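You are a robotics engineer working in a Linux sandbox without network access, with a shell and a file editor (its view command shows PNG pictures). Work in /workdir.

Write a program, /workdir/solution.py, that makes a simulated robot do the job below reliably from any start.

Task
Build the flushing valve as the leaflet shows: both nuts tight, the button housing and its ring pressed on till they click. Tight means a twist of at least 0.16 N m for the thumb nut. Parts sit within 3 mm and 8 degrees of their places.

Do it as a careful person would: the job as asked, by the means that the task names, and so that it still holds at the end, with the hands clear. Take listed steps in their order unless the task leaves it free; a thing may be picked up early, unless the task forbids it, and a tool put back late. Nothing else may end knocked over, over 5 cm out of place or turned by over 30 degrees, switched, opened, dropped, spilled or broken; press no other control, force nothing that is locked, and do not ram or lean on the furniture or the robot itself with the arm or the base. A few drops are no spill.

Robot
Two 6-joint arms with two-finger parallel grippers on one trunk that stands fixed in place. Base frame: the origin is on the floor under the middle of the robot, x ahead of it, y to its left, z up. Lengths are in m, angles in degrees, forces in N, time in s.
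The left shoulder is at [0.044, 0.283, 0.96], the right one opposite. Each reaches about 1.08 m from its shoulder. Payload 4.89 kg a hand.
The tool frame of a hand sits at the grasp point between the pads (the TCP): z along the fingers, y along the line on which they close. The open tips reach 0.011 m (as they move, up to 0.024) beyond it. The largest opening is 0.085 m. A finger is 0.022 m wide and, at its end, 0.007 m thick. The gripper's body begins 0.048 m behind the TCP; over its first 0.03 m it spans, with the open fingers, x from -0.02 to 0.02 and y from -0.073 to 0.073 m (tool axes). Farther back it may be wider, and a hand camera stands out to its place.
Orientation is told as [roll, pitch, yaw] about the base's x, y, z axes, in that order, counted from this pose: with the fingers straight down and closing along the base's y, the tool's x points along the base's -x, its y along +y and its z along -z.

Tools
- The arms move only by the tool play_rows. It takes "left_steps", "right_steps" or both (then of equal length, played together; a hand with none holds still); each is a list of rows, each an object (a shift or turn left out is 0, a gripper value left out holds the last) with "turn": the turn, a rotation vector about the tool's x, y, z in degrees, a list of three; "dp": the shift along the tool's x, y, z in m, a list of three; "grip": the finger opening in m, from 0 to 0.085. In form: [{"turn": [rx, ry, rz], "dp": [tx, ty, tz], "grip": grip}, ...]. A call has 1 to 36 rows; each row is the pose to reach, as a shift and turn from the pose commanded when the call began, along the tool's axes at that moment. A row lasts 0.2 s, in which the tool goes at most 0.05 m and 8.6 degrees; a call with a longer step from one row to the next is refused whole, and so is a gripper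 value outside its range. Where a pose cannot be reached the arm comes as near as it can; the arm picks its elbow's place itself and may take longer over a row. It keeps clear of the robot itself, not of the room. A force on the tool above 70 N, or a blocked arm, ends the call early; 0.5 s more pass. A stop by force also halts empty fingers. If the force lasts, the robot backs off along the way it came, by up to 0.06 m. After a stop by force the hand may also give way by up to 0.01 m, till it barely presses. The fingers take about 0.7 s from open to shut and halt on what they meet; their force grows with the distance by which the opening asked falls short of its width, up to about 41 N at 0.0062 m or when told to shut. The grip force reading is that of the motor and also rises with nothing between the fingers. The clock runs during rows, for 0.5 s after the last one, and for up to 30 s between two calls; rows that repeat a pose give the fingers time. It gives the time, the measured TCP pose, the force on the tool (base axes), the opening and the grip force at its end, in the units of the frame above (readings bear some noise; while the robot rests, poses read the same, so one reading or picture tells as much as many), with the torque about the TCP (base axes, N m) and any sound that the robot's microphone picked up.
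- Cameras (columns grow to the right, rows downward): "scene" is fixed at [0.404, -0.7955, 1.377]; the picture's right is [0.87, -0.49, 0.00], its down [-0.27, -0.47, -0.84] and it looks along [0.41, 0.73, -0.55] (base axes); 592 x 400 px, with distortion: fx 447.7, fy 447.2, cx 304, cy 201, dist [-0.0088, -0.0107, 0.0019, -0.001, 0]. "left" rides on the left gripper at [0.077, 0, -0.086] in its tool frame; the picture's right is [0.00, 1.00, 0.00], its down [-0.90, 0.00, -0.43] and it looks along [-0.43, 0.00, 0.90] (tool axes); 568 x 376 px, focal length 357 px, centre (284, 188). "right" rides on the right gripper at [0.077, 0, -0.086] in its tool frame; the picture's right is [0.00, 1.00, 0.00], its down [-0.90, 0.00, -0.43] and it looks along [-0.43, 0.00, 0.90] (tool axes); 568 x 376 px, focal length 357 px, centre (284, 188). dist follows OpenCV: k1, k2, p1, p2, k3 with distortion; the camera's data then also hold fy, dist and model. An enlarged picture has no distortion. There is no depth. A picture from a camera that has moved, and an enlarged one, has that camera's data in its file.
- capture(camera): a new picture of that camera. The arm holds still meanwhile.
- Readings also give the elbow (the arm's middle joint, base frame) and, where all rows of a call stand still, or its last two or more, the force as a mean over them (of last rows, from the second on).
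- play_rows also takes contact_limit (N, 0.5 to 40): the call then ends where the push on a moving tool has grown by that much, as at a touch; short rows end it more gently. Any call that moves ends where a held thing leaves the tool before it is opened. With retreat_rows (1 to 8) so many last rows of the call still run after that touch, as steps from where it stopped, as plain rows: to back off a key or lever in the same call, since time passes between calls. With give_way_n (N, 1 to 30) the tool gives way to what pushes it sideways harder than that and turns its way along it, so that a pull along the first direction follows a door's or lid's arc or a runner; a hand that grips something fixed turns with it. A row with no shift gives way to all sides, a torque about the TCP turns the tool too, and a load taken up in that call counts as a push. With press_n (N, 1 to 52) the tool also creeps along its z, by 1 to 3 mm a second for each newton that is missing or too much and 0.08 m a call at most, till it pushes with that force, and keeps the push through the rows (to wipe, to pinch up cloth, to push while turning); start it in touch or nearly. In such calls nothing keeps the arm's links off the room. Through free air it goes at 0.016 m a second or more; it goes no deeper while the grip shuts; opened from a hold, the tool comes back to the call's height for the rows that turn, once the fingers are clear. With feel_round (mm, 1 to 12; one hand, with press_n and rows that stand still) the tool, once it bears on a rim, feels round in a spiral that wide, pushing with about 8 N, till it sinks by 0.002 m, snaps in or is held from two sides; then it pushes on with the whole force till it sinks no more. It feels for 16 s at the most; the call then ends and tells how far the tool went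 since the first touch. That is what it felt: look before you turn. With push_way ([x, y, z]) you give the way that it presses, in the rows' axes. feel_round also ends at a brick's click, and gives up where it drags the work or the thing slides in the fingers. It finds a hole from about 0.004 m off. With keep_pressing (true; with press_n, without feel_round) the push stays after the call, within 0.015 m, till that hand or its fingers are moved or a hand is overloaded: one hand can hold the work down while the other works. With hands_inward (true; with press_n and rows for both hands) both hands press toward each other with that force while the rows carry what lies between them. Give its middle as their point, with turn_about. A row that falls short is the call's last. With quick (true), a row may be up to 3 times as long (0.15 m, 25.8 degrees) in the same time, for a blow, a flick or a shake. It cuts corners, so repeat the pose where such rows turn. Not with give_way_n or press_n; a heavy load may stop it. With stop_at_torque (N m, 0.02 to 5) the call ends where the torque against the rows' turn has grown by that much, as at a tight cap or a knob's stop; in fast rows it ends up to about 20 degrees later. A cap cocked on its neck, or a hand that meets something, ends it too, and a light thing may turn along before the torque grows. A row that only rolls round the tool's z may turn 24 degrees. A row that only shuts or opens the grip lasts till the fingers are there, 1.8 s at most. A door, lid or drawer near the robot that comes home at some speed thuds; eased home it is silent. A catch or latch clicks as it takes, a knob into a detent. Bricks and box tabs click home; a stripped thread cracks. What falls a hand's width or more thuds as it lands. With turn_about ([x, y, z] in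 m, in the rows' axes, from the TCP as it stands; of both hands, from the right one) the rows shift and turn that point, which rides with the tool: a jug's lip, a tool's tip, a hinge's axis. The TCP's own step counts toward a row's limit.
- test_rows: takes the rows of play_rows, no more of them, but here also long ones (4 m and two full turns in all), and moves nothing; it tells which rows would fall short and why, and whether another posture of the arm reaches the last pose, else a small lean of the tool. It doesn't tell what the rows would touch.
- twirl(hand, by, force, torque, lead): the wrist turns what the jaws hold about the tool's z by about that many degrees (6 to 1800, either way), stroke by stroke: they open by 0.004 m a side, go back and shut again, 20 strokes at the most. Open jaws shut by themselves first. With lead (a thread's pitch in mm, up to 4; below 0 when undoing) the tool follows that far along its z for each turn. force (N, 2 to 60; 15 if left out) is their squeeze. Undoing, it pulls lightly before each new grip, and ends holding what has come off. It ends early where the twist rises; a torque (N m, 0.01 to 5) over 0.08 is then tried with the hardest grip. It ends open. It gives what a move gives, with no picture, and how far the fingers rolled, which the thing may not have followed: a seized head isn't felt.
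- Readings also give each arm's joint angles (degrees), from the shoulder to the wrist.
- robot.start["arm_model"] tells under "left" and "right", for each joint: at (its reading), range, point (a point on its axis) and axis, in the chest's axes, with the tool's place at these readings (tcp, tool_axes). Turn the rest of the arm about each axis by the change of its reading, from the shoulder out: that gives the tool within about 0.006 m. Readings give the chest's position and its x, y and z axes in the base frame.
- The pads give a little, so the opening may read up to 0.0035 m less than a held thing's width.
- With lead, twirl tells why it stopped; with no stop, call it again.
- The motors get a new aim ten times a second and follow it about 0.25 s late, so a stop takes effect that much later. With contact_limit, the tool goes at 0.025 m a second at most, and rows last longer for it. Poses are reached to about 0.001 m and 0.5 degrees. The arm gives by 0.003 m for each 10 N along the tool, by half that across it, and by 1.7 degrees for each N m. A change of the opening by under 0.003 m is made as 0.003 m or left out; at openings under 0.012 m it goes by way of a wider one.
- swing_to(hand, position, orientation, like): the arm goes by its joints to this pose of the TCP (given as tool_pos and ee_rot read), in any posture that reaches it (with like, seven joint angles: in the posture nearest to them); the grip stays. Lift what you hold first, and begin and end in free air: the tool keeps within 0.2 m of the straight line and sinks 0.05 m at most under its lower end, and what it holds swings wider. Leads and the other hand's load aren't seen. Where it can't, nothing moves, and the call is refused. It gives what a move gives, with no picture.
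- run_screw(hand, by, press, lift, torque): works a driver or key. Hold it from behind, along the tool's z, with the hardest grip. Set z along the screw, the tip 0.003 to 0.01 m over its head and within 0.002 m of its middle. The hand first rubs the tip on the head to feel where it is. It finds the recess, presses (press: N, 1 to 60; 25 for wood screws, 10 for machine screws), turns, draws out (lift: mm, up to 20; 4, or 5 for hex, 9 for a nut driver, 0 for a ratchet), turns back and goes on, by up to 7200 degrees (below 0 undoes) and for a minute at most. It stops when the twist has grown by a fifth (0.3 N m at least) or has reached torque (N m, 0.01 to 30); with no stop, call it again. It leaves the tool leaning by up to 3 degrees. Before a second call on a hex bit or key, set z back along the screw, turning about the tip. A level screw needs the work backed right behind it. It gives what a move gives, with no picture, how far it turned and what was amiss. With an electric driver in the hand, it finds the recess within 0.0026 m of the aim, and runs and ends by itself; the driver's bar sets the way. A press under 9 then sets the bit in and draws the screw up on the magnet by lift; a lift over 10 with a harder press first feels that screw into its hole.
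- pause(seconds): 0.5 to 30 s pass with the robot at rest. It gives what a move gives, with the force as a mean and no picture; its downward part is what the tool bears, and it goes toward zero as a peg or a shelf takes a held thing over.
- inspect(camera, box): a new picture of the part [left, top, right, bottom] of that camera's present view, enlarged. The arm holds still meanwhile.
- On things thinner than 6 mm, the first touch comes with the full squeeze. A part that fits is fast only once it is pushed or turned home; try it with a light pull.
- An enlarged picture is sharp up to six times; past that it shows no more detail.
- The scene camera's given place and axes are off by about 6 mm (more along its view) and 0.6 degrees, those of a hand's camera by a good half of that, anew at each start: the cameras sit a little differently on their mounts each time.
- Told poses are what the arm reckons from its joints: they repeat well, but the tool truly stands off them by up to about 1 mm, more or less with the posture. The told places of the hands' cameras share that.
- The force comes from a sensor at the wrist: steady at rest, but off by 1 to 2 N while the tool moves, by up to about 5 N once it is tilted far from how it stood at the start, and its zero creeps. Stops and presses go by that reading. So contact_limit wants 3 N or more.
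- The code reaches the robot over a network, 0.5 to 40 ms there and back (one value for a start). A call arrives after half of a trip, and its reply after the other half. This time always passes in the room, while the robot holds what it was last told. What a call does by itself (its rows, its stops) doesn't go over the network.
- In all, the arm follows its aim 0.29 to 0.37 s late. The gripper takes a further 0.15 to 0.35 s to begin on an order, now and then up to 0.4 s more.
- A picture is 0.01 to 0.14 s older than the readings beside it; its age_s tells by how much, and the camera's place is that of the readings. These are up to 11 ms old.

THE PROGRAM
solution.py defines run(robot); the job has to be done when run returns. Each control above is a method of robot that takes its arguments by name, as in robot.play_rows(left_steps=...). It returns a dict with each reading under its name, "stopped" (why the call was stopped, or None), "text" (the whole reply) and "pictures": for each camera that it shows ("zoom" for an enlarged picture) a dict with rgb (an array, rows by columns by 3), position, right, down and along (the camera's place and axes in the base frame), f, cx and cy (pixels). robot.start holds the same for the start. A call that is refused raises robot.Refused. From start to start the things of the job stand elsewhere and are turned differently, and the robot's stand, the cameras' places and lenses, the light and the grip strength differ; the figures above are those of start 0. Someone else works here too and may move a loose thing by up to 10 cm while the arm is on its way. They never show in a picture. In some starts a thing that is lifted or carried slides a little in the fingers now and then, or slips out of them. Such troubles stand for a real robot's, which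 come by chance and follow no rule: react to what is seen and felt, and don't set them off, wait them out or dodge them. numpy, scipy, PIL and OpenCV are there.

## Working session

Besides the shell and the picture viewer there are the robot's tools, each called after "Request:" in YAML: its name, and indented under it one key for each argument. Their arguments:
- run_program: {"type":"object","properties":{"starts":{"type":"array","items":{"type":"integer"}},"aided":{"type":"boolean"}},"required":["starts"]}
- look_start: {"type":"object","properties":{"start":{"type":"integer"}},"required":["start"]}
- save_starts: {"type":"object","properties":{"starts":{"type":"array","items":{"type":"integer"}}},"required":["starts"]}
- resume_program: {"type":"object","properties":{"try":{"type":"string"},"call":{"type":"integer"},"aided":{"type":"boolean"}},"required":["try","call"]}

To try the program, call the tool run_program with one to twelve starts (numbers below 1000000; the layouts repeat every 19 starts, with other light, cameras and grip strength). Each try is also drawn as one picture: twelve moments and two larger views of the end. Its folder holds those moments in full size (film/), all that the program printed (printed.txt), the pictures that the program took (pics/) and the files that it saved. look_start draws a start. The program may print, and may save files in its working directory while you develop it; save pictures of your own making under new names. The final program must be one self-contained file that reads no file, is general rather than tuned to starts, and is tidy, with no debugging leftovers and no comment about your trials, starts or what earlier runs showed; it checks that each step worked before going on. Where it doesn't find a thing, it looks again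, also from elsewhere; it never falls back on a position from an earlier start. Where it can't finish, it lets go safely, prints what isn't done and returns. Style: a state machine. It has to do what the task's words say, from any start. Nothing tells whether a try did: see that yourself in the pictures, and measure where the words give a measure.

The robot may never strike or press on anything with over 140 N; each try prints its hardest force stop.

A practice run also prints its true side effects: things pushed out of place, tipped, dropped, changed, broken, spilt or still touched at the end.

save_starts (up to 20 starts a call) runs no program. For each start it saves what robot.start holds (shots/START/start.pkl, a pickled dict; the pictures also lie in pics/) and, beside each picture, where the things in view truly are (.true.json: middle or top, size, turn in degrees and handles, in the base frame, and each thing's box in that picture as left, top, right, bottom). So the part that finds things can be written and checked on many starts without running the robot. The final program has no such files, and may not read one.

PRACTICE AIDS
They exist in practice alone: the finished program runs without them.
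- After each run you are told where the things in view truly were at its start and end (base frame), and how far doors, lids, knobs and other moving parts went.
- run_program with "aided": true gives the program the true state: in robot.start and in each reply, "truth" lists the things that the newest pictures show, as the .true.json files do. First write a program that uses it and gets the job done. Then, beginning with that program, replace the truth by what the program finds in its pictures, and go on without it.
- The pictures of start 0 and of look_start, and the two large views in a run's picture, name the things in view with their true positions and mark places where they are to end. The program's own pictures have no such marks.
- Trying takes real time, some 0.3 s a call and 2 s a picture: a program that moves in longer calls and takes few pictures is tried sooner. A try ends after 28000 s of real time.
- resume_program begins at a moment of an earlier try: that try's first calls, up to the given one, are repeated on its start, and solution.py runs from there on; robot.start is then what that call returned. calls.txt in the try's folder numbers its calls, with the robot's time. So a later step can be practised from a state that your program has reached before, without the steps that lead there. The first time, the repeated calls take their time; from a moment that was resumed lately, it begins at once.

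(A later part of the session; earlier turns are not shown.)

```bash
cd /workdir && cat src/g_plan.py
```

```text
# ---------------------------------------------------------------- the leaflet's steps, and ways to hold the parts

ANY_YAW = tuple(range(0, 360, 15))


@dataclass(eq=False)
class Grip:
    """The hand's yaws against the part and, in mm: the width between the pads, the height of the finger tips
    over the part's foot, the pads' middle along the part's x, how much wider the fingers come down,
    by how much a soft part is squeezed at most, and how much farther the hand reaches along its fingers.
    All this is told in the given frame on the part."""
    yaws: tuple
    width: float
    tips: float
    x: float = 0
    spare: float = 18
    gives: float = 0
    deeper: float = 0
    frame: np.ndarray = field(default_factory=pose)

    @property
    def opening(self):
        return (self.width + self.spare) * MM

    @property
    def closing(self):
        return (self.width - self.gives) * MM if self.gives else 0

    def in_hand(self, yaw, lean):
        """The part's pose in the tool's frame. The hand leans about the line on which it closes,
        by over 90 degrees if it comes from the part's foot; the pads then grip with their leading corner."""
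        axes, sine = tool_axes(yaw) @ turn(EY, lean), np.sin(np.radians(lean))
        corner = -7.7 * np.sin(np.radians(2 * lean))
        over_tips = corner * sine + 11 * abs(sine) * (1 if abs(lean) <= 90 else -1)
        on_finger = np.array([corner * MM, 0, finger_tip(self.width * MM) - self.deeper * MM])
        return inverse(self.frame @ pose(np.array([self.x, 0, self.tips + over_tips]) * MM - axes @ on_finger, axes))


# A part is fitted with its first grip; the others only serve to move it on the table.
GRIPS = {
    "seal": [Grip(ANY_YAW, 26, 5.5, gives=5)],
    "pipe": [Grip(ANY_YAW, 30, 83)],
    "large float": [Grip(ANY_YAW, 54, 18)],
    "small float": [Grip(ANY_YAW, 46, 4)],
    "bridge": [Grip((0, 180), 48, 1.5), Grip((90, 270), 46.7, 1.5, 34.6, 8), Grip((90, 270), 46.7, 1.5, -34.6, 8)],
    "nut": [Grip(ANY_YAW, 24.5, 8.5)],
    "housing": [Grip(ANY_YAW, 49, 22)],
    "small button": [Grip((90, 270), 15.4, 12, 12.2), Grip((0, 180), 39, 6, 6)],
    "large button": [Grip((0, 180), 39.8, 12, -7), Grip((90, 270), 23.4, 6, -8.2)],
    "ring": [Grip(ANY_YAW, 56, 1.5)],
}
# For parts that have fallen over: the width, the stretch (z) along which it can be gripped, and the x of that.
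PINCHES = {"seal": (56, 0, 3, 0), "pipe": (30, 60, 75, 0), "large float": (54, 10, 24, 0), "small float": (46, 5, 15, 0),
           "nut": (24.5, 6, 14, 0), "housing": (49, 22, 32, 0), "ring": (56, 2, 10, 0),
           "small button": (38.5, 4, 20, 5), "large button": (39.8, 4, 20, 0)}
# The seal can't stand on its edge; it falls upright by itself when it is let go at this tilt.
SELF_RIGHTING = {"seal": 72}


def by_the_ends(kind, length, under):
    """The grip across both ends of a part that lies with this x (mm) at the bottom."""
    up = np.sign(MIDDLES[kind][0] - under * MM)
    return Grip((0, 180), length, 2, frame=pose(np.array([under, 0, length / 2]) * MM, np.transpose([up * EY, EZ, up * EX])))


END_GRIPS = {kind: by_the_ends(kind, length, under) for kind, length, under in (
    ("large float", 34, 17), ("small float", 20, 13), ("nut", 17, 11), ("housing", 36, 15), ("ring", 15, 18),
    ("small button", 24.4, 4.5), ("large button", 24.4, 3.5))}


def is_on_its_face(kind, where):
    """Whether a button lies on its flat face; it then has to be rolled onto its back before it can be stood up."""
    return kind.endswith("button") and 60 < tilt(where) < 120 and tilt(where @ END_GRIPS[kind].frame) < 150


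def pinch(kind, lean):
    width, low, high, x = PINCHES[kind]
    return Grip((0, 180) if kind in PERIODS else ANY_YAW, width, low if abs(lean) <= 90 else high, x,
                gives=2 * GRIPS[kind][0].gives, deeper=5)


@dataclass(frozen=True)
class Step:
    """A part, what it is aimed at and, in mm in the base's frame: the height at which its foot meets that,
    the height and the x of its seat, how near to the seat it has to get in the fingers, how far over the seat
    it is let go, by how much it keeps aside (x) down to which height, and, if it has to click,
    the gap and the height at which the finger tips press it."""
    kind: str
    guide: str
    entry: float
    z: float
    x: float = 0
    near: float = 4
    drop: float = 0
    aside: tuple = None
    press: tuple = None

    @property
    def seat(self):
        return pose(np.array([self.x, 0, self.z]) * MM)


STEPS = [
    Step("seal", "pin", 82, 30, near=12),
    Step("pipe", "pin", 82, 44, near=12),
    Step("large float", "pipe", 157, 56, near=60, drop=20),
    Step("small float", "pipe", 157, 90, near=45),
    Step("bridge", "base", 159, 135),
    Step("nut", "stud", 159, 145, x=45, near=11),
    Step("nut", "stud", 159, 145, x=-45, near=11),
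    Step("housing", "pipe", 157, 145, near=10, press=(0, 171)),
    Step("small button", "housing", 181, 171, x=0.4, aside=(-3.5, 173.5)),
    Step("large button", "housing", 195, 171, x=0.4, aside=(-1.5, 186)),
    Step("ring", "housing", 195, 171, near=9, press=(45, 186)),
]
TWIRL_STROKE = (0, 30, 60, 90)
FINISHED_VALVE = np.vstack([SURFACES["base"]] + [apply(step.seat, SURFACES[step.kind]) for step in STEPS])


@dataclass
class Hold:
    """An arm's hold on a part: its pose in the tool's frame, and by how much the camera misjudges its place there."""
    arm: Arm
    part: Part
    grip: Grip
    in_hand: np.ndarray
    misjudged: np.ndarray = 0

    def tool_for(self, where):
        """The tool's pose that puts the part at this pose."""
        return where @ inverse(self.in_hand)

    def depth(self, where):
        """How far the fingers reach down below the top of the part at this pose."""
        return Part(self.part.kind, where).top - lowest_finger(self.tool_for(where), self.grip.width * MM)

    def keep_off_table(self, where):
        """Takes the grip higher if the fingers would touch the table with the part at this pose."""
        tool = self.tool_for(where)
        short = Part(self.part.kind, where).foot + MM - lowest_finger(tool, self.grip.width * MM)
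        self.in_hand = inverse(shifted(tool, max(0, short) * EZ)) @ where
        return self

    def is_handy(self, where):
        """Whether the pads stand level and the hand over the table with the part at this pose."""
        _, across, along = self.tool_for(where)[2, :3]
        return abs(across) < 0.35 and along < -0.25


def backed_off(tool):
    return shifted(tool, -0.09 * tool[:3, 2])


def first(options):
    return next(filter(None, options), None)


def for_a_while(seconds, options):
    """Yields the options till trying them has taken this long."""
    deadline = time.process_time() + seconds
    return takewhile(lambda _: time.process_time() < deadline, options)


# ---------------------------------------------------------------- what stands on the table, and plans made from it

class Bench:
    BUILD_RADIUS, PICK_RADIUS = 0.834, 0.90
    LEANS = (0, 15, 30, 45, 60)
    SWING_LENGTH = 0.135

    def __init__(self, arms):
        self.arms = arms
        self.table = None
        self.base, self.loose, self.fitted = None, [], []

    @property
    def valve(self):
        return [self.base] + self.fitted if self.base else []

    @property
    def valve_top(self):
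        return max(part.top for part in self.valve)

    def parts(self, but=()):
        return [part for part in self.valve + self.loose if part not in but]

    def obstacles(self, but=()):
        large = self.table.obstacles if self.table else np.zeros((0, 3))
        return np.vstack([large] + [part.surface for part in self.parts(but)])

    def missing(self, found):
        """The kinds of part that are still needed but not among these."""
        needed = Counter(["base"] + [step.kind for step in STEPS[len(self.fitted):]])
        return needed - Counter(part.kind for part in found if part not in self.fitted)

    def where_to_search(self):
        return Table.GRID[self.table.room > 0.01 if self.table else Table.GRID[..., 0] < FARTHEST_X]

    def move_valve(self, base_pose):
        change = base_pose @ inverse(self.base.pose)
        for part in self.valve:
            part.pose = level(change @ part.pose)

    def set_base(self, found):
        """Puts the valve where the base was found, the same way round as before; gives its parts."""
        self.base = self.base or found
        flipped = found.pose[:3, 0] @ self.base.pose[:3, 0] < 0
        self.move_valve(found.pose @ pose(axes=turn(EZ, 180 * flipped)))
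        return self.valve

    def nominal(self, step):
        """Where the step's guide stands if it is dead in line with the base."""
        return self.base.pose @ pose(step.x * MM * EX * (step.guide == "stud"))

    def guide(self, step):
        """The body at which the part of this step is aimed."""
        if step.guide in RODS:
            return Body(RODS[step.guide], self.nominal(step))
        return next(part for part in self.valve if part.kind == step.guide)

    def sits(self, part, step, over=2.5):
        """Whether the part stands in line with this step's seat, and at most so many mm over it."""
        off = inverse(self.base.pose @ step.seat) @ part.pose
        return (norm(off[:2, 3]) < 2.5 * MM and -4 * MM < off[2, 3] < over * MM and tilt(off) < 6
                and abs(wrapped(heading(off[:3, 0]), PERIODS.get(part.kind, 1))) < 6)

    def builders(self, spot, spare=0.0):
        """The arms that can build the valve at this spot."""
        return [arm for arm in self.arms if arm.distance_to(spot) <= self.BUILD_RADIUS - spare]

    def room_to_come_down(self, hold, where, obstacles):
        """How much room the open hand has on its way down to the part at this pose; below zero if out of reach."""
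        arm, tool = hold.arm, hold.tool_for(where)
        if not (hold.is_handy(where) and arm.reaches(tool, 0.002)
                and arm.reaches(shifted(tool, (hold.depth(where) + 5 * MM) * EZ), 0.002)):
            return -1.0
        return min(arm.clearance(step, hold.grip.opening, obstacles) for step in arm.column(tool, 0.2))

    def holds(self, part, where, arms, grip, lean, obstacles):
        """Yields the holds by which the part can be taken up at this pose, the easiest first."""
        def strain(hold):
            posture = hold.arm.posture(hold.tool_for(where))
            return abs(posture.roll) + 1000 * posture.stretch

        holds = [Hold(arm, part, grip, grip.in_hand(yaw, lean)) for arm in arms for yaw in grip.yaws]
        tight = []
        for hold in sorted((hold.keep_off_table(where) for hold in holds if hold.is_handy(where)), key=strain):
            room = self.room_to_come_down(hold, where, obstacles)
            if room > 18 * MM:
                yield hold
            elif room > 4 * MM:
                tight.append((room, hold))
        yield from (hold for _, hold in sorted(tight, key=lambda entry: -entry[0]))

    def hold_to_fit(self, part, where, base_spot, step=None):
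        """An upright hold by which an arm that builds can take the part and carry it to this step's seat;
        without a step, one that it can use however far the valve has grown."""
        if tilt(where) > 30:
            return None
        obstacles = self.obstacles(but=[part])
        if step is None:
            valve = apply(shifted(self.base.pose, base_spot - self.base.place), FINISHED_VALVE)
            obstacles = np.vstack([self.obstacles(but=[part, *self.valve]), valve])
        holds = self.holds(part, where, self.builders(base_spot), GRIPS[part.kind][0], 0, obstacles)
        return next((hold for hold in for_a_while(2, holds) if step is None or self.way_in(hold, step)), None)

    def standing_holds(self, part):
        """Yields holds on a standing part that lean as little as may be, each with the axes to set it down with."""
        for leans, grip in product((self.LEANS[:-1], self.LEANS[-1:]), GRIPS[part.kind]):
            for lean in leans:
                for hold in islice(self.holds(part, part.pose, self.arms, grip, lean, self.obstacles(but=[part])), 4):
                    yield hold, np.eye(3)

    def tipping_holds(self, part, where, angle, end_grip=None):
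        """Yields holds on a fallen part, each with axes to set it down with that give the grip's frame this tilt."""
        obstacles, frame = self.obstacles(but=[part]), end_grip.frame if end_grip else pose()
        for off, sign in product((10, -10, 0, 20, -20, 5, -5, 35, -35, 50, -50, 65, -65), (1, -1)):
            lean = sign * ((angle + tilt(where @ frame)) / 2 + off)
            for hold in islice(self.holds(part, where, self.arms, end_grip or pinch(part.kind, lean), lean, obstacles), 3):
                axes = frame[:3, :3].T @ turn(hold.in_hand[1, :3], -sign * angle)
                there = resting(part.kind, self.base.place, axes)
                tool = hold.keep_off_table(there).tool_for(there)
                if (hold.is_handy(there) and apply(tool, box_corners(PALM_BOXES))[:, 2].min() > TABLE_Z + 6 * MM
                        and (end_grip or not is_on_its_face(part.kind, there))):
                    yield hold, axes

    def righting_holds(self, part, where):
        """Yields holds that stand a fallen part up, or get it a good way there."""
        if is_on_its_face(part.kind, where):
            return self.tipping_holds(part, where, min(180, 110 + tilt(where @ END_GRIPS[part.kind].frame)), END_GRIPS[part.kind])
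        return self.tipping_holds(part, where, 0 if tilt(where) < 120 else SELF_RIGHTING.get(part.kind, 90))

    def hold_to_shift(self, part, base_spot, step=None):
        """A hold and a pose to which it can shift the part, if there are any. A fallen part is righted on the way,
        or else first brought to where that can be done."""
        ways = [self.standing_holds(part)] * int(tilt(part.pose) <= 30)
        if tilt(part.pose) > 10 and part.kind in PINCHES:
            ways += [self.righting_holds(part, part.pose), self.tipping_holds(part, part.pose, 90 * round(tilt(part.pose) / 90))]
        if part.lies and (grip := END_GRIPS.get(part.kind)):
            ways += [self.tipping_holds(part, part.pose, 180 * round(tilt(part.pose @ grip.frame) / 180), grip)]
        for hold, axes in chain.from_iterable(for_a_while(10, way) for way in ways):
            where = self.free_place(hold, axes, base_spot, step)
            if where is not None:
                return hold, where
        return None

    def neighbours(self, part):
        near = [other for other in self.loose if other is not part and distance_from(footprint(part.outline), other.outline) < 0.08]
        return sorted(near, key=lambda other: norm(other.place - part.place))

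    def way_in(self, hold, step):
        """The part's pose at its seat that leaves the hand most room, and a tool pose from which to aim at it."""
        arm, obstacles, ways = hold.arm, self.obstacles(but=[hold.part]), []
        radius = norm(hold.part.shape.outline[:, :2]).max()
        asides = [(0.02, 0.075, 0), (0.02, -0.075, 0)] if step.kind == "bridge" else [(radius + 0.012, 0, 0)]
        for yaw in range(0, 360, PERIODS.get(step.kind, 15)):
            seat = self.base.pose @ step.seat @ pose(axes=turn(EZ, yaw))
            seated = shifted(hold.tool_for(seat), step.drop * MM * EZ)
            over = shifted(hold.tool_for(seat), (self.valve_top + 0.018 - seat[2, 3]) * EZ)
            lookouts = [shifted(over, -(over[:3, :3] @ aside) * [1, 1, 0]) for aside in asides]
            lookout = arm.drawn_in(max(lookouts, key=arm.reaches))
            if all(arm.reaches(tool) for tool in (lookout, over, seated)):
                room = min(arm.clearance(turned_about(seated, seat[:3, 3], turn(EZ, angle)), (hold.grip.width + 8) * MM, obstacles)
                           for angle in (TWIRL_STROKE if step.kind == "nut" else (0,)))
                ways.append((min(room, 0.008) - 1e-5 * abs(arm.posture(seated).roll), room, seat, lookout))
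        ways = [way for way in ways if way[1] > 0.5 * MM]
        return max(ways, key=lambda way: way[0])[2:] if ways else None

    def base_way(self, spot):
        """The area that the base sweeps on its way to the spot."""
        return footprint(self.base.outline, self.base.outline + spot - self.base.place)

    def in_the_way(self, spot):
        """The loose parts that the base would come near on its way to the spot."""
        way, now = self.base_way(spot), footprint(self.base.outline)
        return [part for part in self.loose
                if distance_from(way, part.outline) < min(0.02, distance_from(now, part.outline) - 3 * MM)]

    def base_spot(self, away_from=None):
        """The spot within reach, or well away from a given part, where building the valve takes the fewest extra moves."""
        def cost(spot):
            builders, blocking = self.builders(spot, 0.012), self.in_the_way(spot)
            far = [part for part in self.loose if part not in blocking
                   and all(arm.distance_to(part.place) > self.PICK_RADIUS for arm in builders)]
            way = norm(spot - self.base.place)
            return len(blocking) + len(far) + (way > 0) + 5 * way

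        spots = [spot for spot in self.table.spots(self.base.place, 0.25, margin=0.09) if self.builders(spot, 0.012)]
        spots += [self.base.place] * bool(self.builders(self.base.place, 0.004))
        if away_from:
            spots = [spot for spot in spots if norm((spot - away_from.middle)[:2]) > 0.18 and away_from not in self.in_the_way(spot)]
        if not spots:
            raise Setback("the table has no spot for the base within reach")
        return min(spots, key=cost)

    def free_place(self, hold, axes, base_spot, step=None):
        """A pose near by, with these axes but for the yaw, at which the held part is out of the way
        and handy for an arm that builds."""
        part, builders = hold.part, self.builders(base_spot)
        radius = norm((apply(resting(part.kind, np.zeros(3), axes), part.shape.outline))[:, :2]).max()
        areas = [(footprint(other.outline), 0.03) for other in self.loose if other is not part]
        areas += [(self.base_way(base_spot), 0.03), (footprint(self.base.outline + base_spot - self.base.place), 0.05)]
        areas += [(footprint(part.middle[None] + np.eye(3) * MM), 0.03 - radius)]
        margin = radius + (0.03 if tilt(part.pose) < 30 else 0.09)
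        obstacles = self.obstacles(but=[part])
        spots = (spot for spot in self.table.spots(part.middle, 0.6, margin)
                 if any(arm.distance_to(spot) < self.PICK_RADIUS - 0.02 for arm in builders)
                 and hold.arm.distance_to(spot) < max(self.PICK_RADIUS, hold.arm.distance_to(part.middle))
                 and all(distance_from(area, spot[None]) > radius + berth for area, berth in areas))
        unturned = heading(hold.tool_for(part.pose)[:3, 1]) - heading(axes @ hold.in_hand[1, :3])
        for spot, yaw in for_a_while(5, product(islice(spots, 0, 200, 7), (0, 30, -30, 60, -60, 90, -90, 135, -135, 180))):
            where = resting(part.kind, spot, turn(EZ, unturned + yaw) @ axes)
            if self.room_to_come_down(hold, where, obstacles) > 0.008 and self.is_handy(part, where, base_spot, step):
                return where
        return None

    def is_handy(self, part, where, base_spot, step):
        """Whether a hand can go on with the part once it is let go at this pose."""
        if tilt(where) > 75:
            return bool(first(self.righting_holds(part, where)))
        return bool(self.hold_to_fit(part, level(where, TABLE_Z), base_spot, step))

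    def drawn(self, hold, shift):
        """The base's pose once its held post has been drawn by this shift; it swings round behind the post."""
        post = apply(self.base.pose, hold.grip.x * MM * EX)
        before = np.radians(wrapped(heading(post - self.base.place) - heading(shift)))
        after = 2 * np.arctan(np.tan(before / 2) * np.exp(-norm(shift) / self.SWING_LENGTH))
        return shifted(turned_about(self.base.pose, post, turn(EZ, np.degrees(after - before))), shift)

    def post_shift(self, hold, spot):
        """How far to draw the held post to get the base to the spot."""
        shift = np.zeros(3)
        for _ in range(4):
            shift = shift + (spot - self.drawn(hold, shift)[:3, 3]) * [1, 1, 0]
        return shift

    def base_hold(self, spot):
        """The roomiest hold on a post by which the base can be drawn to the spot, if there is one."""
        own, others = self.obstacles(but=self.loose), self.obstacles(but=self.valve)
        marked = []
        for arm, x, yaw, lean in product(self.arms, (45, -45), ANY_YAW, (30, 45, 60)):
            grip = Grip((yaw,), 14, 55, x, 16, deeper=5)
            hold = Hold(arm, self.base, grip, grip.in_hand(yaw, lean))
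            start = hold.tool_for(self.base.pose)
            end, before = shifted(start, self.post_shift(hold, spot)), backed_off(start)
            if all(arm.reaches(tool, 0.005) for tool in (before, start, end)):
                but_post = own[(norm((own - apply(self.base.pose, x * MM * EX))[:, :2]) > 8 * MM) | (own[:, 2] > start[2, 3] + 0.02)]
                room = min([arm.clearance(tool, grip.opening, but_post) for tool in arm.line(before, start, 0.03)]
                           + [arm.clearance(tool, grip.opening, own) for tool in arm.column(before, 0.2)]
                           + [arm.clearance(tool, grip.opening, others)
                              for tool in [*arm.column(before, 0.2), start, *arm.line(start, end), *arm.column(backed_off(end), 0.2)]])
                if room > 4 * MM:
                    leading = unit(spot - self.base.place) @ self.base.pose[:3, 0] * np.sign(x)
                    marked.append((min(room, 0.012) + 0.005 * leading - 1e-4 * lean - 0.02 * arm.posture(start).stretch, hold))
        return max(marked, key=lambda entry: entry[0])[1] if marked else None
```

```bash
cd /workdir && cat src/b_shapes.py src/f_survey.py
```

```text
# ---------------------------------------------------------------- models of the parts

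@dataclass
class Solid:
    """An upright tube cut by planes (normal . point <= offset); lengths in m."""
    at: np.ndarray
    inner: float
    outer: float
    low: float
    high: float
    planes: list
    outline: np.ndarray

    def hides(self, points, eye, slack=0.2 * MM):
        """Which of the points the solid hides from the eye."""
        rays = eye - points
        first, last = np.zeros(len(points)), np.ones(len(points))
        for normal, offset in [(EZ, self.high), (-EZ, -self.low)] + self.planes:
            rate = rays @ normal
            rate = np.where(np.abs(rate) < 1e-9, 1e-9, rate)
            crossing = (offset - slack - points @ normal) / rate
            first = np.where(rate < 0, np.maximum(first, crossing), first)
            last = np.where(rate > 0, np.minimum(last, crossing), last)
        start, run = points[:, :2] - self.at, rays[:, :2]
        closest = -(start * run).sum(1) / np.maximum((run * run).sum(1), 1e-12)

        def radius(share):
            return norm(start + run * share[:, None])

        return ((first < last) & (radius(np.clip(closest, first, last)) < self.outer - slack)
                & (np.maximum(radius(first), radius(last)) > self.inner + slack))


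class Shape:
    """Sharp edges and solids of a part. Built in mm, z up, the origin under its middle."""
    SPACING = 1.5

    def __init__(self):
        self.points, self.tangents = np.zeros((0, 3)), np.zeros((0, 3))
        self.walls, self.solids = [], []

    def _add(self, points, tangents):
        self.points = np.vstack([self.points, points * MM])
        self.tangents = np.vstack([self.tangents, tangents])
        return self

    def circles(self, *rims, at=(0, 0), arc=(0, 360)):
        for radius, z in rims:
            count = max(16, int(np.radians(arc[1] - arc[0]) * radius / self.SPACING))
            a = np.radians(np.interp(np.arange(count) + 0.5, (0, count), arc))
            self._add(np.stack([at[0] + radius * np.cos(a), at[1] + radius * np.sin(a), z + 0 * a], 1),
                      np.stack([-np.sin(a), np.cos(a), 0 * a], 1))
        return self

    def lines(self, *corners):
        for a, b in zip(np.array(corners, float), np.array(corners[1:], float)):
            count = max(2, int(norm(b - a) / self.SPACING))
            share = (np.arange(count)[:, None] + 0.5) / count
            self._add(a + (b - a) * share, np.tile(unit(b - a), (count, 1)))
        return self

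    def tube(self, inner, outer, low, high, at=(0, 0), planes=(), round_wall=True):
        at, planes = np.array(at) * MM, [(normal, offset * MM) for normal, offset in planes]
        a = np.linspace(0, 2 * np.pi, 24, endpoint=False)
        outline = np.stack([at[0] + outer * MM * np.cos(a), at[1] + outer * MM * np.sin(a), 0 * a], 1)
        for normal, offset in planes:
            outline -= np.maximum(outline @ normal - offset, 0)[:, None] * normal
        outline = np.vstack([outline + EZ * low * MM, outline + EZ * high * MM])
        solid = Solid(at, inner * MM if inner else -1.0, outer * MM, low * MM, high * MM, planes, outline)
        self.solids.append(solid)
        if round_wall and high - low > 3:
            self.walls.append(solid)
        return self

    def box(self, xs, ys, zs, hole=0):
        planes = [(-EX, -xs[0]), (EX, xs[1]), (-EY, -ys[0]), (EY, ys[1])]
        return self.tube(hole, 2 * np.hypot(max(np.abs(xs)), max(np.abs(ys))), *zs, planes=planes, round_wall=False)

    def slab(self, half_x, half_y, height, hole=0):
        corners = [(half_x, half_y), (-half_x, half_y), (-half_x, -half_y), (half_x, -half_y)]
        for z in (0, height):
            self.lines(*[(x, y, z) for x, y in corners + corners[:1]])
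        for x, y in corners:
            self.lines((x, y, 0), (x, y, height))
        return self.box((-half_x, half_x), (-half_y, half_y), (0, height), hole)

    def squashed(self, axis, share):
        """The shape as it looks when squeezed to this share of its width along the axis."""
        shape, squeeze = Shape(), np.eye(3) - (1 - share) * np.outer(axis, axis)
        shape.points, shape.tangents, shape.solids = self.points @ squeeze, unit(self.tangents @ squeeze), self.solids
        return shape

    @property
    def outline(self):
        return np.vstack([solid.outline for solid in self.solids])

    def edges_from(self, eye):
        """Points and tangents of the sharp edges, and of the round walls' flanks as the eye sees them."""
        points, tangents = [self.points], [self.tangents]
        for wall in self.walls:
            to_eye = eye[:2] - wall.at
            if norm(to_eye) < 1.3 * wall.outer:
                continue
            z = np.arange(wall.low + MM, wall.high - 0.5 * MM, self.SPACING * MM)
            for side in (1, -1):
                angle = heading(to_eye) + side * np.degrees(np.arccos(wall.outer / norm(to_eye)))
                foot = np.append(wall.at, 0) + wall.outer * direction(angle)
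                if all(foot @ normal <= offset for normal, offset in wall.planes):
                    points.append(foot + z[:, None] * EZ)
                    tangents.append(np.tile(EZ, (len(z), 1)))
        return np.vstack(points), np.vstack(tangents)


POST_X = 45 * MM
PIN_TOP, POST_TOP, STUD_TOP = 82 * MM, 135 * MM, 159 * MM


def base_shape():
    pin, post, stud = PIN_TOP / MM, POST_TOP / MM, STUD_TOP / MM
    shape = Shape().slab(68, 58, 6)
    shape.circles((55, 6), (55, 18), (30, 18), (30, 28.4), (6, pin - 2), (4, pin))
    shape.tube(0, 55, 6, 18).tube(0, 30, 18, 28.4).tube(0, 6, 28.4, pin - 2).tube(0, 4, pin - 2.5, pin)
    for at in ((POST_X / MM, 0), (-POST_X / MM, 0)):
        shape.circles((7, post), (4, stud - 2), (3, stud), at=at)
        shape.tube(0, 7, 18, post, at).tube(0, 4, post, stud - 2, at).tube(0, 3, stud - 2.5, stud, at)
    return shape


def float_shape(radius, height):
    shape = Shape().circles((15.6, height - 1.2), (16.8, height), (radius - 1.5, height), (radius, height - 1.5),
                            (15.6, 1.2), (16.8, 0), (radius - 1.5, 0), (radius, 1.5))
    return shape.tube(15.6, radius, 1.5, height - 1.5).tube(16.8, radius - 1.5, 0, height, round_wall=False)


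def button_shape(flat, side, dot_x, dot_radius):
    """A piece of a 40 mm cylinder on the given side (+1 or -1) of its flat face at x = flat."""
    radius, height, middle = 19.9, 23.8, 0 if side > 0 else 180
    half_arc, half_chord = np.degrees(np.arccos(side * flat / radius)), np.sqrt(radius ** 2 - flat ** 2)
    shape = Shape().circles((radius, 0), (radius, height), arc=(middle - half_arc, middle + half_arc))
    shape.circles((dot_radius, height + 0.6), at=(dot_x, 0))
    shape.lines(*[(flat, y * half_chord, z * height) for y, z in ((1, 0), (1, 1), (-1, 1), (-1, 0), (1, 0))])
    return shape.tube(0, radius, 0, height, planes=[(-side * EX, -side * flat)])


SHAPES = {
    "base": base_shape(),
    "seal": Shape().circles((28, 0), (28, 4), (13, 4), (13, 14), (6.5, 14), (6.5, 0))
                   .tube(6.5, 28, 0, 4).tube(6.5, 13, 4, 14),
    "pipe": Shape().circles((21.1, 0), (21.1, 11.5), (15.1, 111.5), (12.1, 113), (8, 0))
                   .tube(6.5, 21.1, 0, 11.5).tube(12.1, 15.1, 11.5, 111.5).tube(12.1, 13.5, 111, 113),
    "large float": float_shape(27, 34),
    "small float": float_shape(23, 20),
    "bridge": Shape().slab(58, 24, 10, hole=16).circles((16, 0), (16, 10))
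                     .circles((4.7, 10), at=(45, 0)).circles((4.7, 10), at=(-45, 0)),
    "nut": Shape().circles((8, 0), (12.3, 4.8), (12.3, 17), (4.2, 17), (4.2, 0))
                  .tube(4.2, 8, 0, 4.8).tube(4.2, 12.3, 4.8, 17),
    "housing": Shape().circles((21, 0), (16.3, 0), (24.5, 20), (24.5, 35.2), (21.4, 36), (20.6, 35.2), (20.6, 26))
                      .tube(15.1, 21, 0, 20).tube(0, 24.5, 20, 26).tube(20.6, 24.5, 26, 35.2)
                      .tube(21.4, 23.7, 34.7, 36),
    "small button": button_shape(4.5, 1, 12.2, 3),
    "large button": button_shape(3.5, -1, -8.3, 6),
    "ring": Shape().circles((28, 0), (25.6, 0), (28, 12), (25, 15), (21, 15), (21, 11))
                   .tube(24.7, 28, 0, 12).tube(21, 25, 11, 15, round_wall=False),
}


def rod_shape(radius, tip_radius, top, length):
    top /= MM
    shape = Shape().circles((radius, top - 2), (tip_radius, top))
    return shape.tube(0, radius, top - length, top - 2).tube(0, tip_radius, top - 2.5, top)


RODS = {"pin": rod_shape(6, 4, PIN_TOP, 25), "stud": rod_shape(4, 3, STUD_TOP, 13)}


@dataclass(eq=False)
class Body:
    """A shape at a pose."""
    shape: Shape
    pose: np.ndarray

    @property
    def outline(self):
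        return apply(self.pose, self.shape.outline)

    def hides(self, points, eye):
        to_own = inverse(self.pose)
        points, eye = apply(to_own, points), apply(to_own, eye)
        return np.any([solid.hides(points, eye) for solid in self.shape.solids], axis=0)


# ---------------------------------------------------------------- finding things on the table

class Colour(IntEnum):
    UNSEEN, WOOD, PLAIN, RED, GREEN, BLUE, YELLOW = range(7)


COLOURS = {"base": Colour.PLAIN, "seal": Colour.RED, "pipe": Colour.PLAIN, "large float": Colour.BLUE,
           "small float": Colour.GREEN, "bridge": Colour.PLAIN, "nut": Colour.YELLOW, "housing": Colour.PLAIN,
           "small button": Colour.GREEN, "large button": Colour.BLUE, "ring": Colour.PLAIN}
# The turn after which a part looks the same again; the others are round.
PERIODS = {"base": 180, "bridge": 180, "small button": 360, "large button": 360}
MIDDLES = {kind: (points.min(0) + points.max(0)) / 2 for kind, points in SURFACES.items()}
# The tilts about its own y at which a part that has fallen may lie.
TIPPED = {"seal": (180,), "pipe": (93,), "large float": (90,), "small float": (90,), "bridge": (),
          "nut": (90, 180), "housing": (85, 180), "small button": (90, -90, 180), "large button": (90, -90, 180),
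          "ring": (90, 180)}
FARTHEST_X = 1.16


def resting(kind, spot, axes):
    """The pose of a part that rests on the table with these axes and its middle over the spot."""
    return pose(spot - axes @ MIDDLES[kind] * [1, 1, 0] - (SHAPES[kind].outline @ axes[2]).min() * EZ, axes)


class Part(Body):
    def __init__(self, kind, where):
        super().__init__(SHAPES[kind], where)
        self.kind = kind

    @property
    def place(self):
        return self.pose[:3, 3]

    @property
    def middle(self):
        return apply(self.pose, MIDDLES[self.kind])

    @property
    def top(self):
        return self.outline[:, 2].max()

    @property
    def foot(self):
        return self.outline[:, 2].min()

    @property
    def surface(self):
        return apply(self.pose, SURFACES[self.kind])

    @property
    def lies(self):
        return 30 < tilt(self.pose) < 150

    def turns(self, step, within=180):
        """The turns about the vertical, in steps of so many degrees, that make it look different."""
        within = min(within, 180 if self.lies else PERIODS.get(self.kind, 0) / 2)
        return step * np.arange(-(within // step), within // step + 1)

    def find(self, shot, window, turns, others):
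        """The best fit within the window (m) and these turns of where the part is thought to be."""
        guesses = [turned_about(self.pose, self.middle, turn(EZ, angle)) for angle in turns]
        standing = (5, 5, 3, 0.4, 0.4, 5 if self.kind in PERIODS else 0.1)
        return match(shot, self.shape, guesses, window, standing if tilt(self.pose) < 0.1 else ANY_WAY, others)

    def take_pose(self, fit, table_z):
        """Takes the pose of the fit, made to rest on the table if it nearly does."""
        self.pose = fit.pose
        if self.foot < table_z + 4.5 * MM:
            self.pose = shifted(self.pose, fit.sight * (table_z - self.foot) / fit.sight[2])
            if tilt(self.pose) < 2.5:
                self.pose = fit.standing_at(table_z)
        if self.lies and self.kind not in PERIODS:
            self.pose = pose(self.place, turn(EZ, heading(self.pose[:3, 2])) @ turn(EY, tilt(self.pose)))


def footprint(*outlines):
    """The convex outline, seen from above, round all these points."""
    return cv2.convexHull(np.vstack(outlines)[:, :2].astype(np.float32))


def distance_from(area, points):
    return min(-cv2.pointPolygonTest(area, (float(x), float(y)), True) for x, y in footprint(points)[:, 0])


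def evenly(points, count):
    return points[np.linspace(0, len(points) - 1, min(count, len(points))).astype(int)]


class View:
    """A wide picture of the table with its pixels sorted by colour, as against the colour of the wood."""

    def __init__(self, shot, known):
        self.shot = shot
        red, green, blue = cv2.split(cv2.GaussianBlur(shot.rgb.astype(np.float32), (0, 0), 1.0) + 8)
        redness, yellowness = np.log(red / green), np.log(green / blue)
        woody = (redness > 0.03) & (yellowness > 0.2) & (green > 60)
        woody |= not woody.any()
        redness, yellowness, light = (a - np.median(a[woody]) for a in (redness, yellowness, np.log(green)))
        self.colours = np.select(
            [redness > 0.45, (redness < -0.55) & (yellowness < -0.5), redness < -0.55, yellowness > 0.3,
             (yellowness < -0.15) | (light < -1)],
            [Colour.RED, Colour.BLUE, Colour.GREEN, Colour.YELLOW, Colour.PLAIN], Colour.WOOD).astype(np.uint8)
        for body in shot.blockers:
            self.blot_out(body, Colour)
        for part in known:
            self.blot_out(part)

    def blot_out(self, body, colours=None):
        """Marks what the body covers as unseen; what has another colour than a part may be a thing lying on it."""
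        covered = np.zeros_like(self.colours)
        for solid in body.shape.solids:
            pixels = self.shot.project(apply(body.pose, solid.outline))
            hull = cv2.convexHull(np.rint(np.clip(pixels, -9999, 9999)).astype(np.int32))
            cv2.polylines(cv2.fillConvexPoly(covered, hull, 1), [hull], True, 1, 7)
        colours = colours or (Colour.WOOD, Colour.PLAIN, COLOURS[body.kind])
        self.colours[(covered > 0) & np.isin(self.colours, list(colours))] = Colour.UNSEEN

    def at(self, image, points):
        """The image's values where the points show, and 0 for those outside the picture."""
        pixels = np.rint(self.shot.project(points)).astype(int)
        inside = self.shot.shows(pixels)
        return image[pixels[..., 1] * inside, pixels[..., 0] * inside] * inside

    def patches(self):
        """Masks of the patches that are not wood, a little widened and with their holes filled."""
        labels, count = ndimage.label(ndimage.binary_dilation(self.colours > Colour.WOOD, np.ones((5, 5))))
        return [ndimage.binary_fill_holes(labels == label) for label in range(1, count + 1) if (labels == label).sum() > 150]

    def likeness(self, patch, points, places):
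        """How well a thing with these surface points suits the patch at each place: all on it, with wood all round."""
        rim = footprint(points)[:, 0]
        rim = evenly(np.vstack([np.linspace(a, b, 1 + int(norm(b - a) / MM)) for a, b in zip(rim, np.roll(rim, 1, 0))]), 24)
        outward = unit(rim - rim.mean(0))
        far_side = (places - self.shot.eye)[:, :2] @ outward.T > 0
        rim = places[:, None] + np.pad(rim + 0.011 * outward, ((0, 0), (0, 1)))
        rim[..., 2] += far_side * min(points[:, 2].max(), 0.035)
        on = np.where(patch, 1, 0.7 * (self.colours == Colour.UNSEEN))
        round_it = np.where(patch, 0, np.where(self.colours == Colour.WOOD, 1, 0.8))
        return self.at(on, places[:, None] + evenly(points, 60)).mean(1) ** 2 * self.at(round_it, rim).mean(1)

    def suspects(self, patch, kinds, fallen, spots):
        """The parts that the patch may show, each at the spot that suits it best; the fallen kinds may be tipped."""
        pixels, spots = np.bincount(self.colours[patch], minlength=len(Colour)), spots[self.at(patch, spots)]
        kinds = [kind for kind in kinds if pixels[COLOURS[kind]] > (0.25 * patch.sum() if COLOURS[kind] == Colour.PLAIN else 30)]
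        for kind in kinds if len(spots) else ():
            for angle in (0, *TIPPED[kind]) if kind in fallen else (0,):
                part, trials = Part(kind, pose(axes=turn(EY, angle))), []
                for yaw in part.turns(15):
                    where = resting(kind, np.zeros(3), turn(EZ, yaw) @ turn(EY, angle))
                    marks = self.likeness(patch, apply(where, SURFACES[kind]), spots)
                    trials.append((marks.max(), shifted(where, spots[marks.argmax()])))
                mark, part.pose = max(trials, key=lambda trial: trial[0])
                if mark > 0.55:
                    yield part


class Table:
    """A map of where the views show bare wood, and of the large things, like the leaflet, that stand on it."""
    CELL = 0.005
    GRID = np.stack(np.meshgrid(np.arange(0.45, 1.30, CELL), np.arange(-0.85, 0.85, CELL), TABLE_Z, indexing="ij"), -1)[:, :, 0]

    def __init__(self, views, parts):
        for view, part in product(views, parts):
            view.blot_out(part)
        seen = np.array([view.at(view.colours, self.GRID) for view in views])
        wood = ndimage.binary_opening((seen == Colour.WOOD).sum(0) > (seen > Colour.WOOD).sum(0), iterations=2)
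        top = np.zeros(wood.shape, np.uint8)
        cv2.fillConvexPoly(top, cv2.convexHull(np.argwhere(wood)[:, ::-1].astype(np.int32)), 1)
        other = ndimage.binary_opening((seen > Colour.WOOD).any(0) & ~wood & (top > 0), iterations=2)
        self.room = ndimage.distance_transform_edt((top > 0) & ~other) * self.CELL
        large = ndimage.binary_opening(other, np.ones((13, 13)))
        sides = self.GRID[large & ~ndimage.binary_erosion(large)][::2]
        self.obstacles = np.vstack([sides + z * EZ for z in np.arange(0.01, 0.3, 0.02)])

    def spots(self, near, within, margin):
        """Spots with this much of the table round them, the nearest first."""
        spots = self.GRID[::3, ::3][self.room[::3, ::3] > margin]
        distances = norm((spots - near)[:, :2])
        return list(spots[np.argsort(distances)][:(distances < within).sum()])
```

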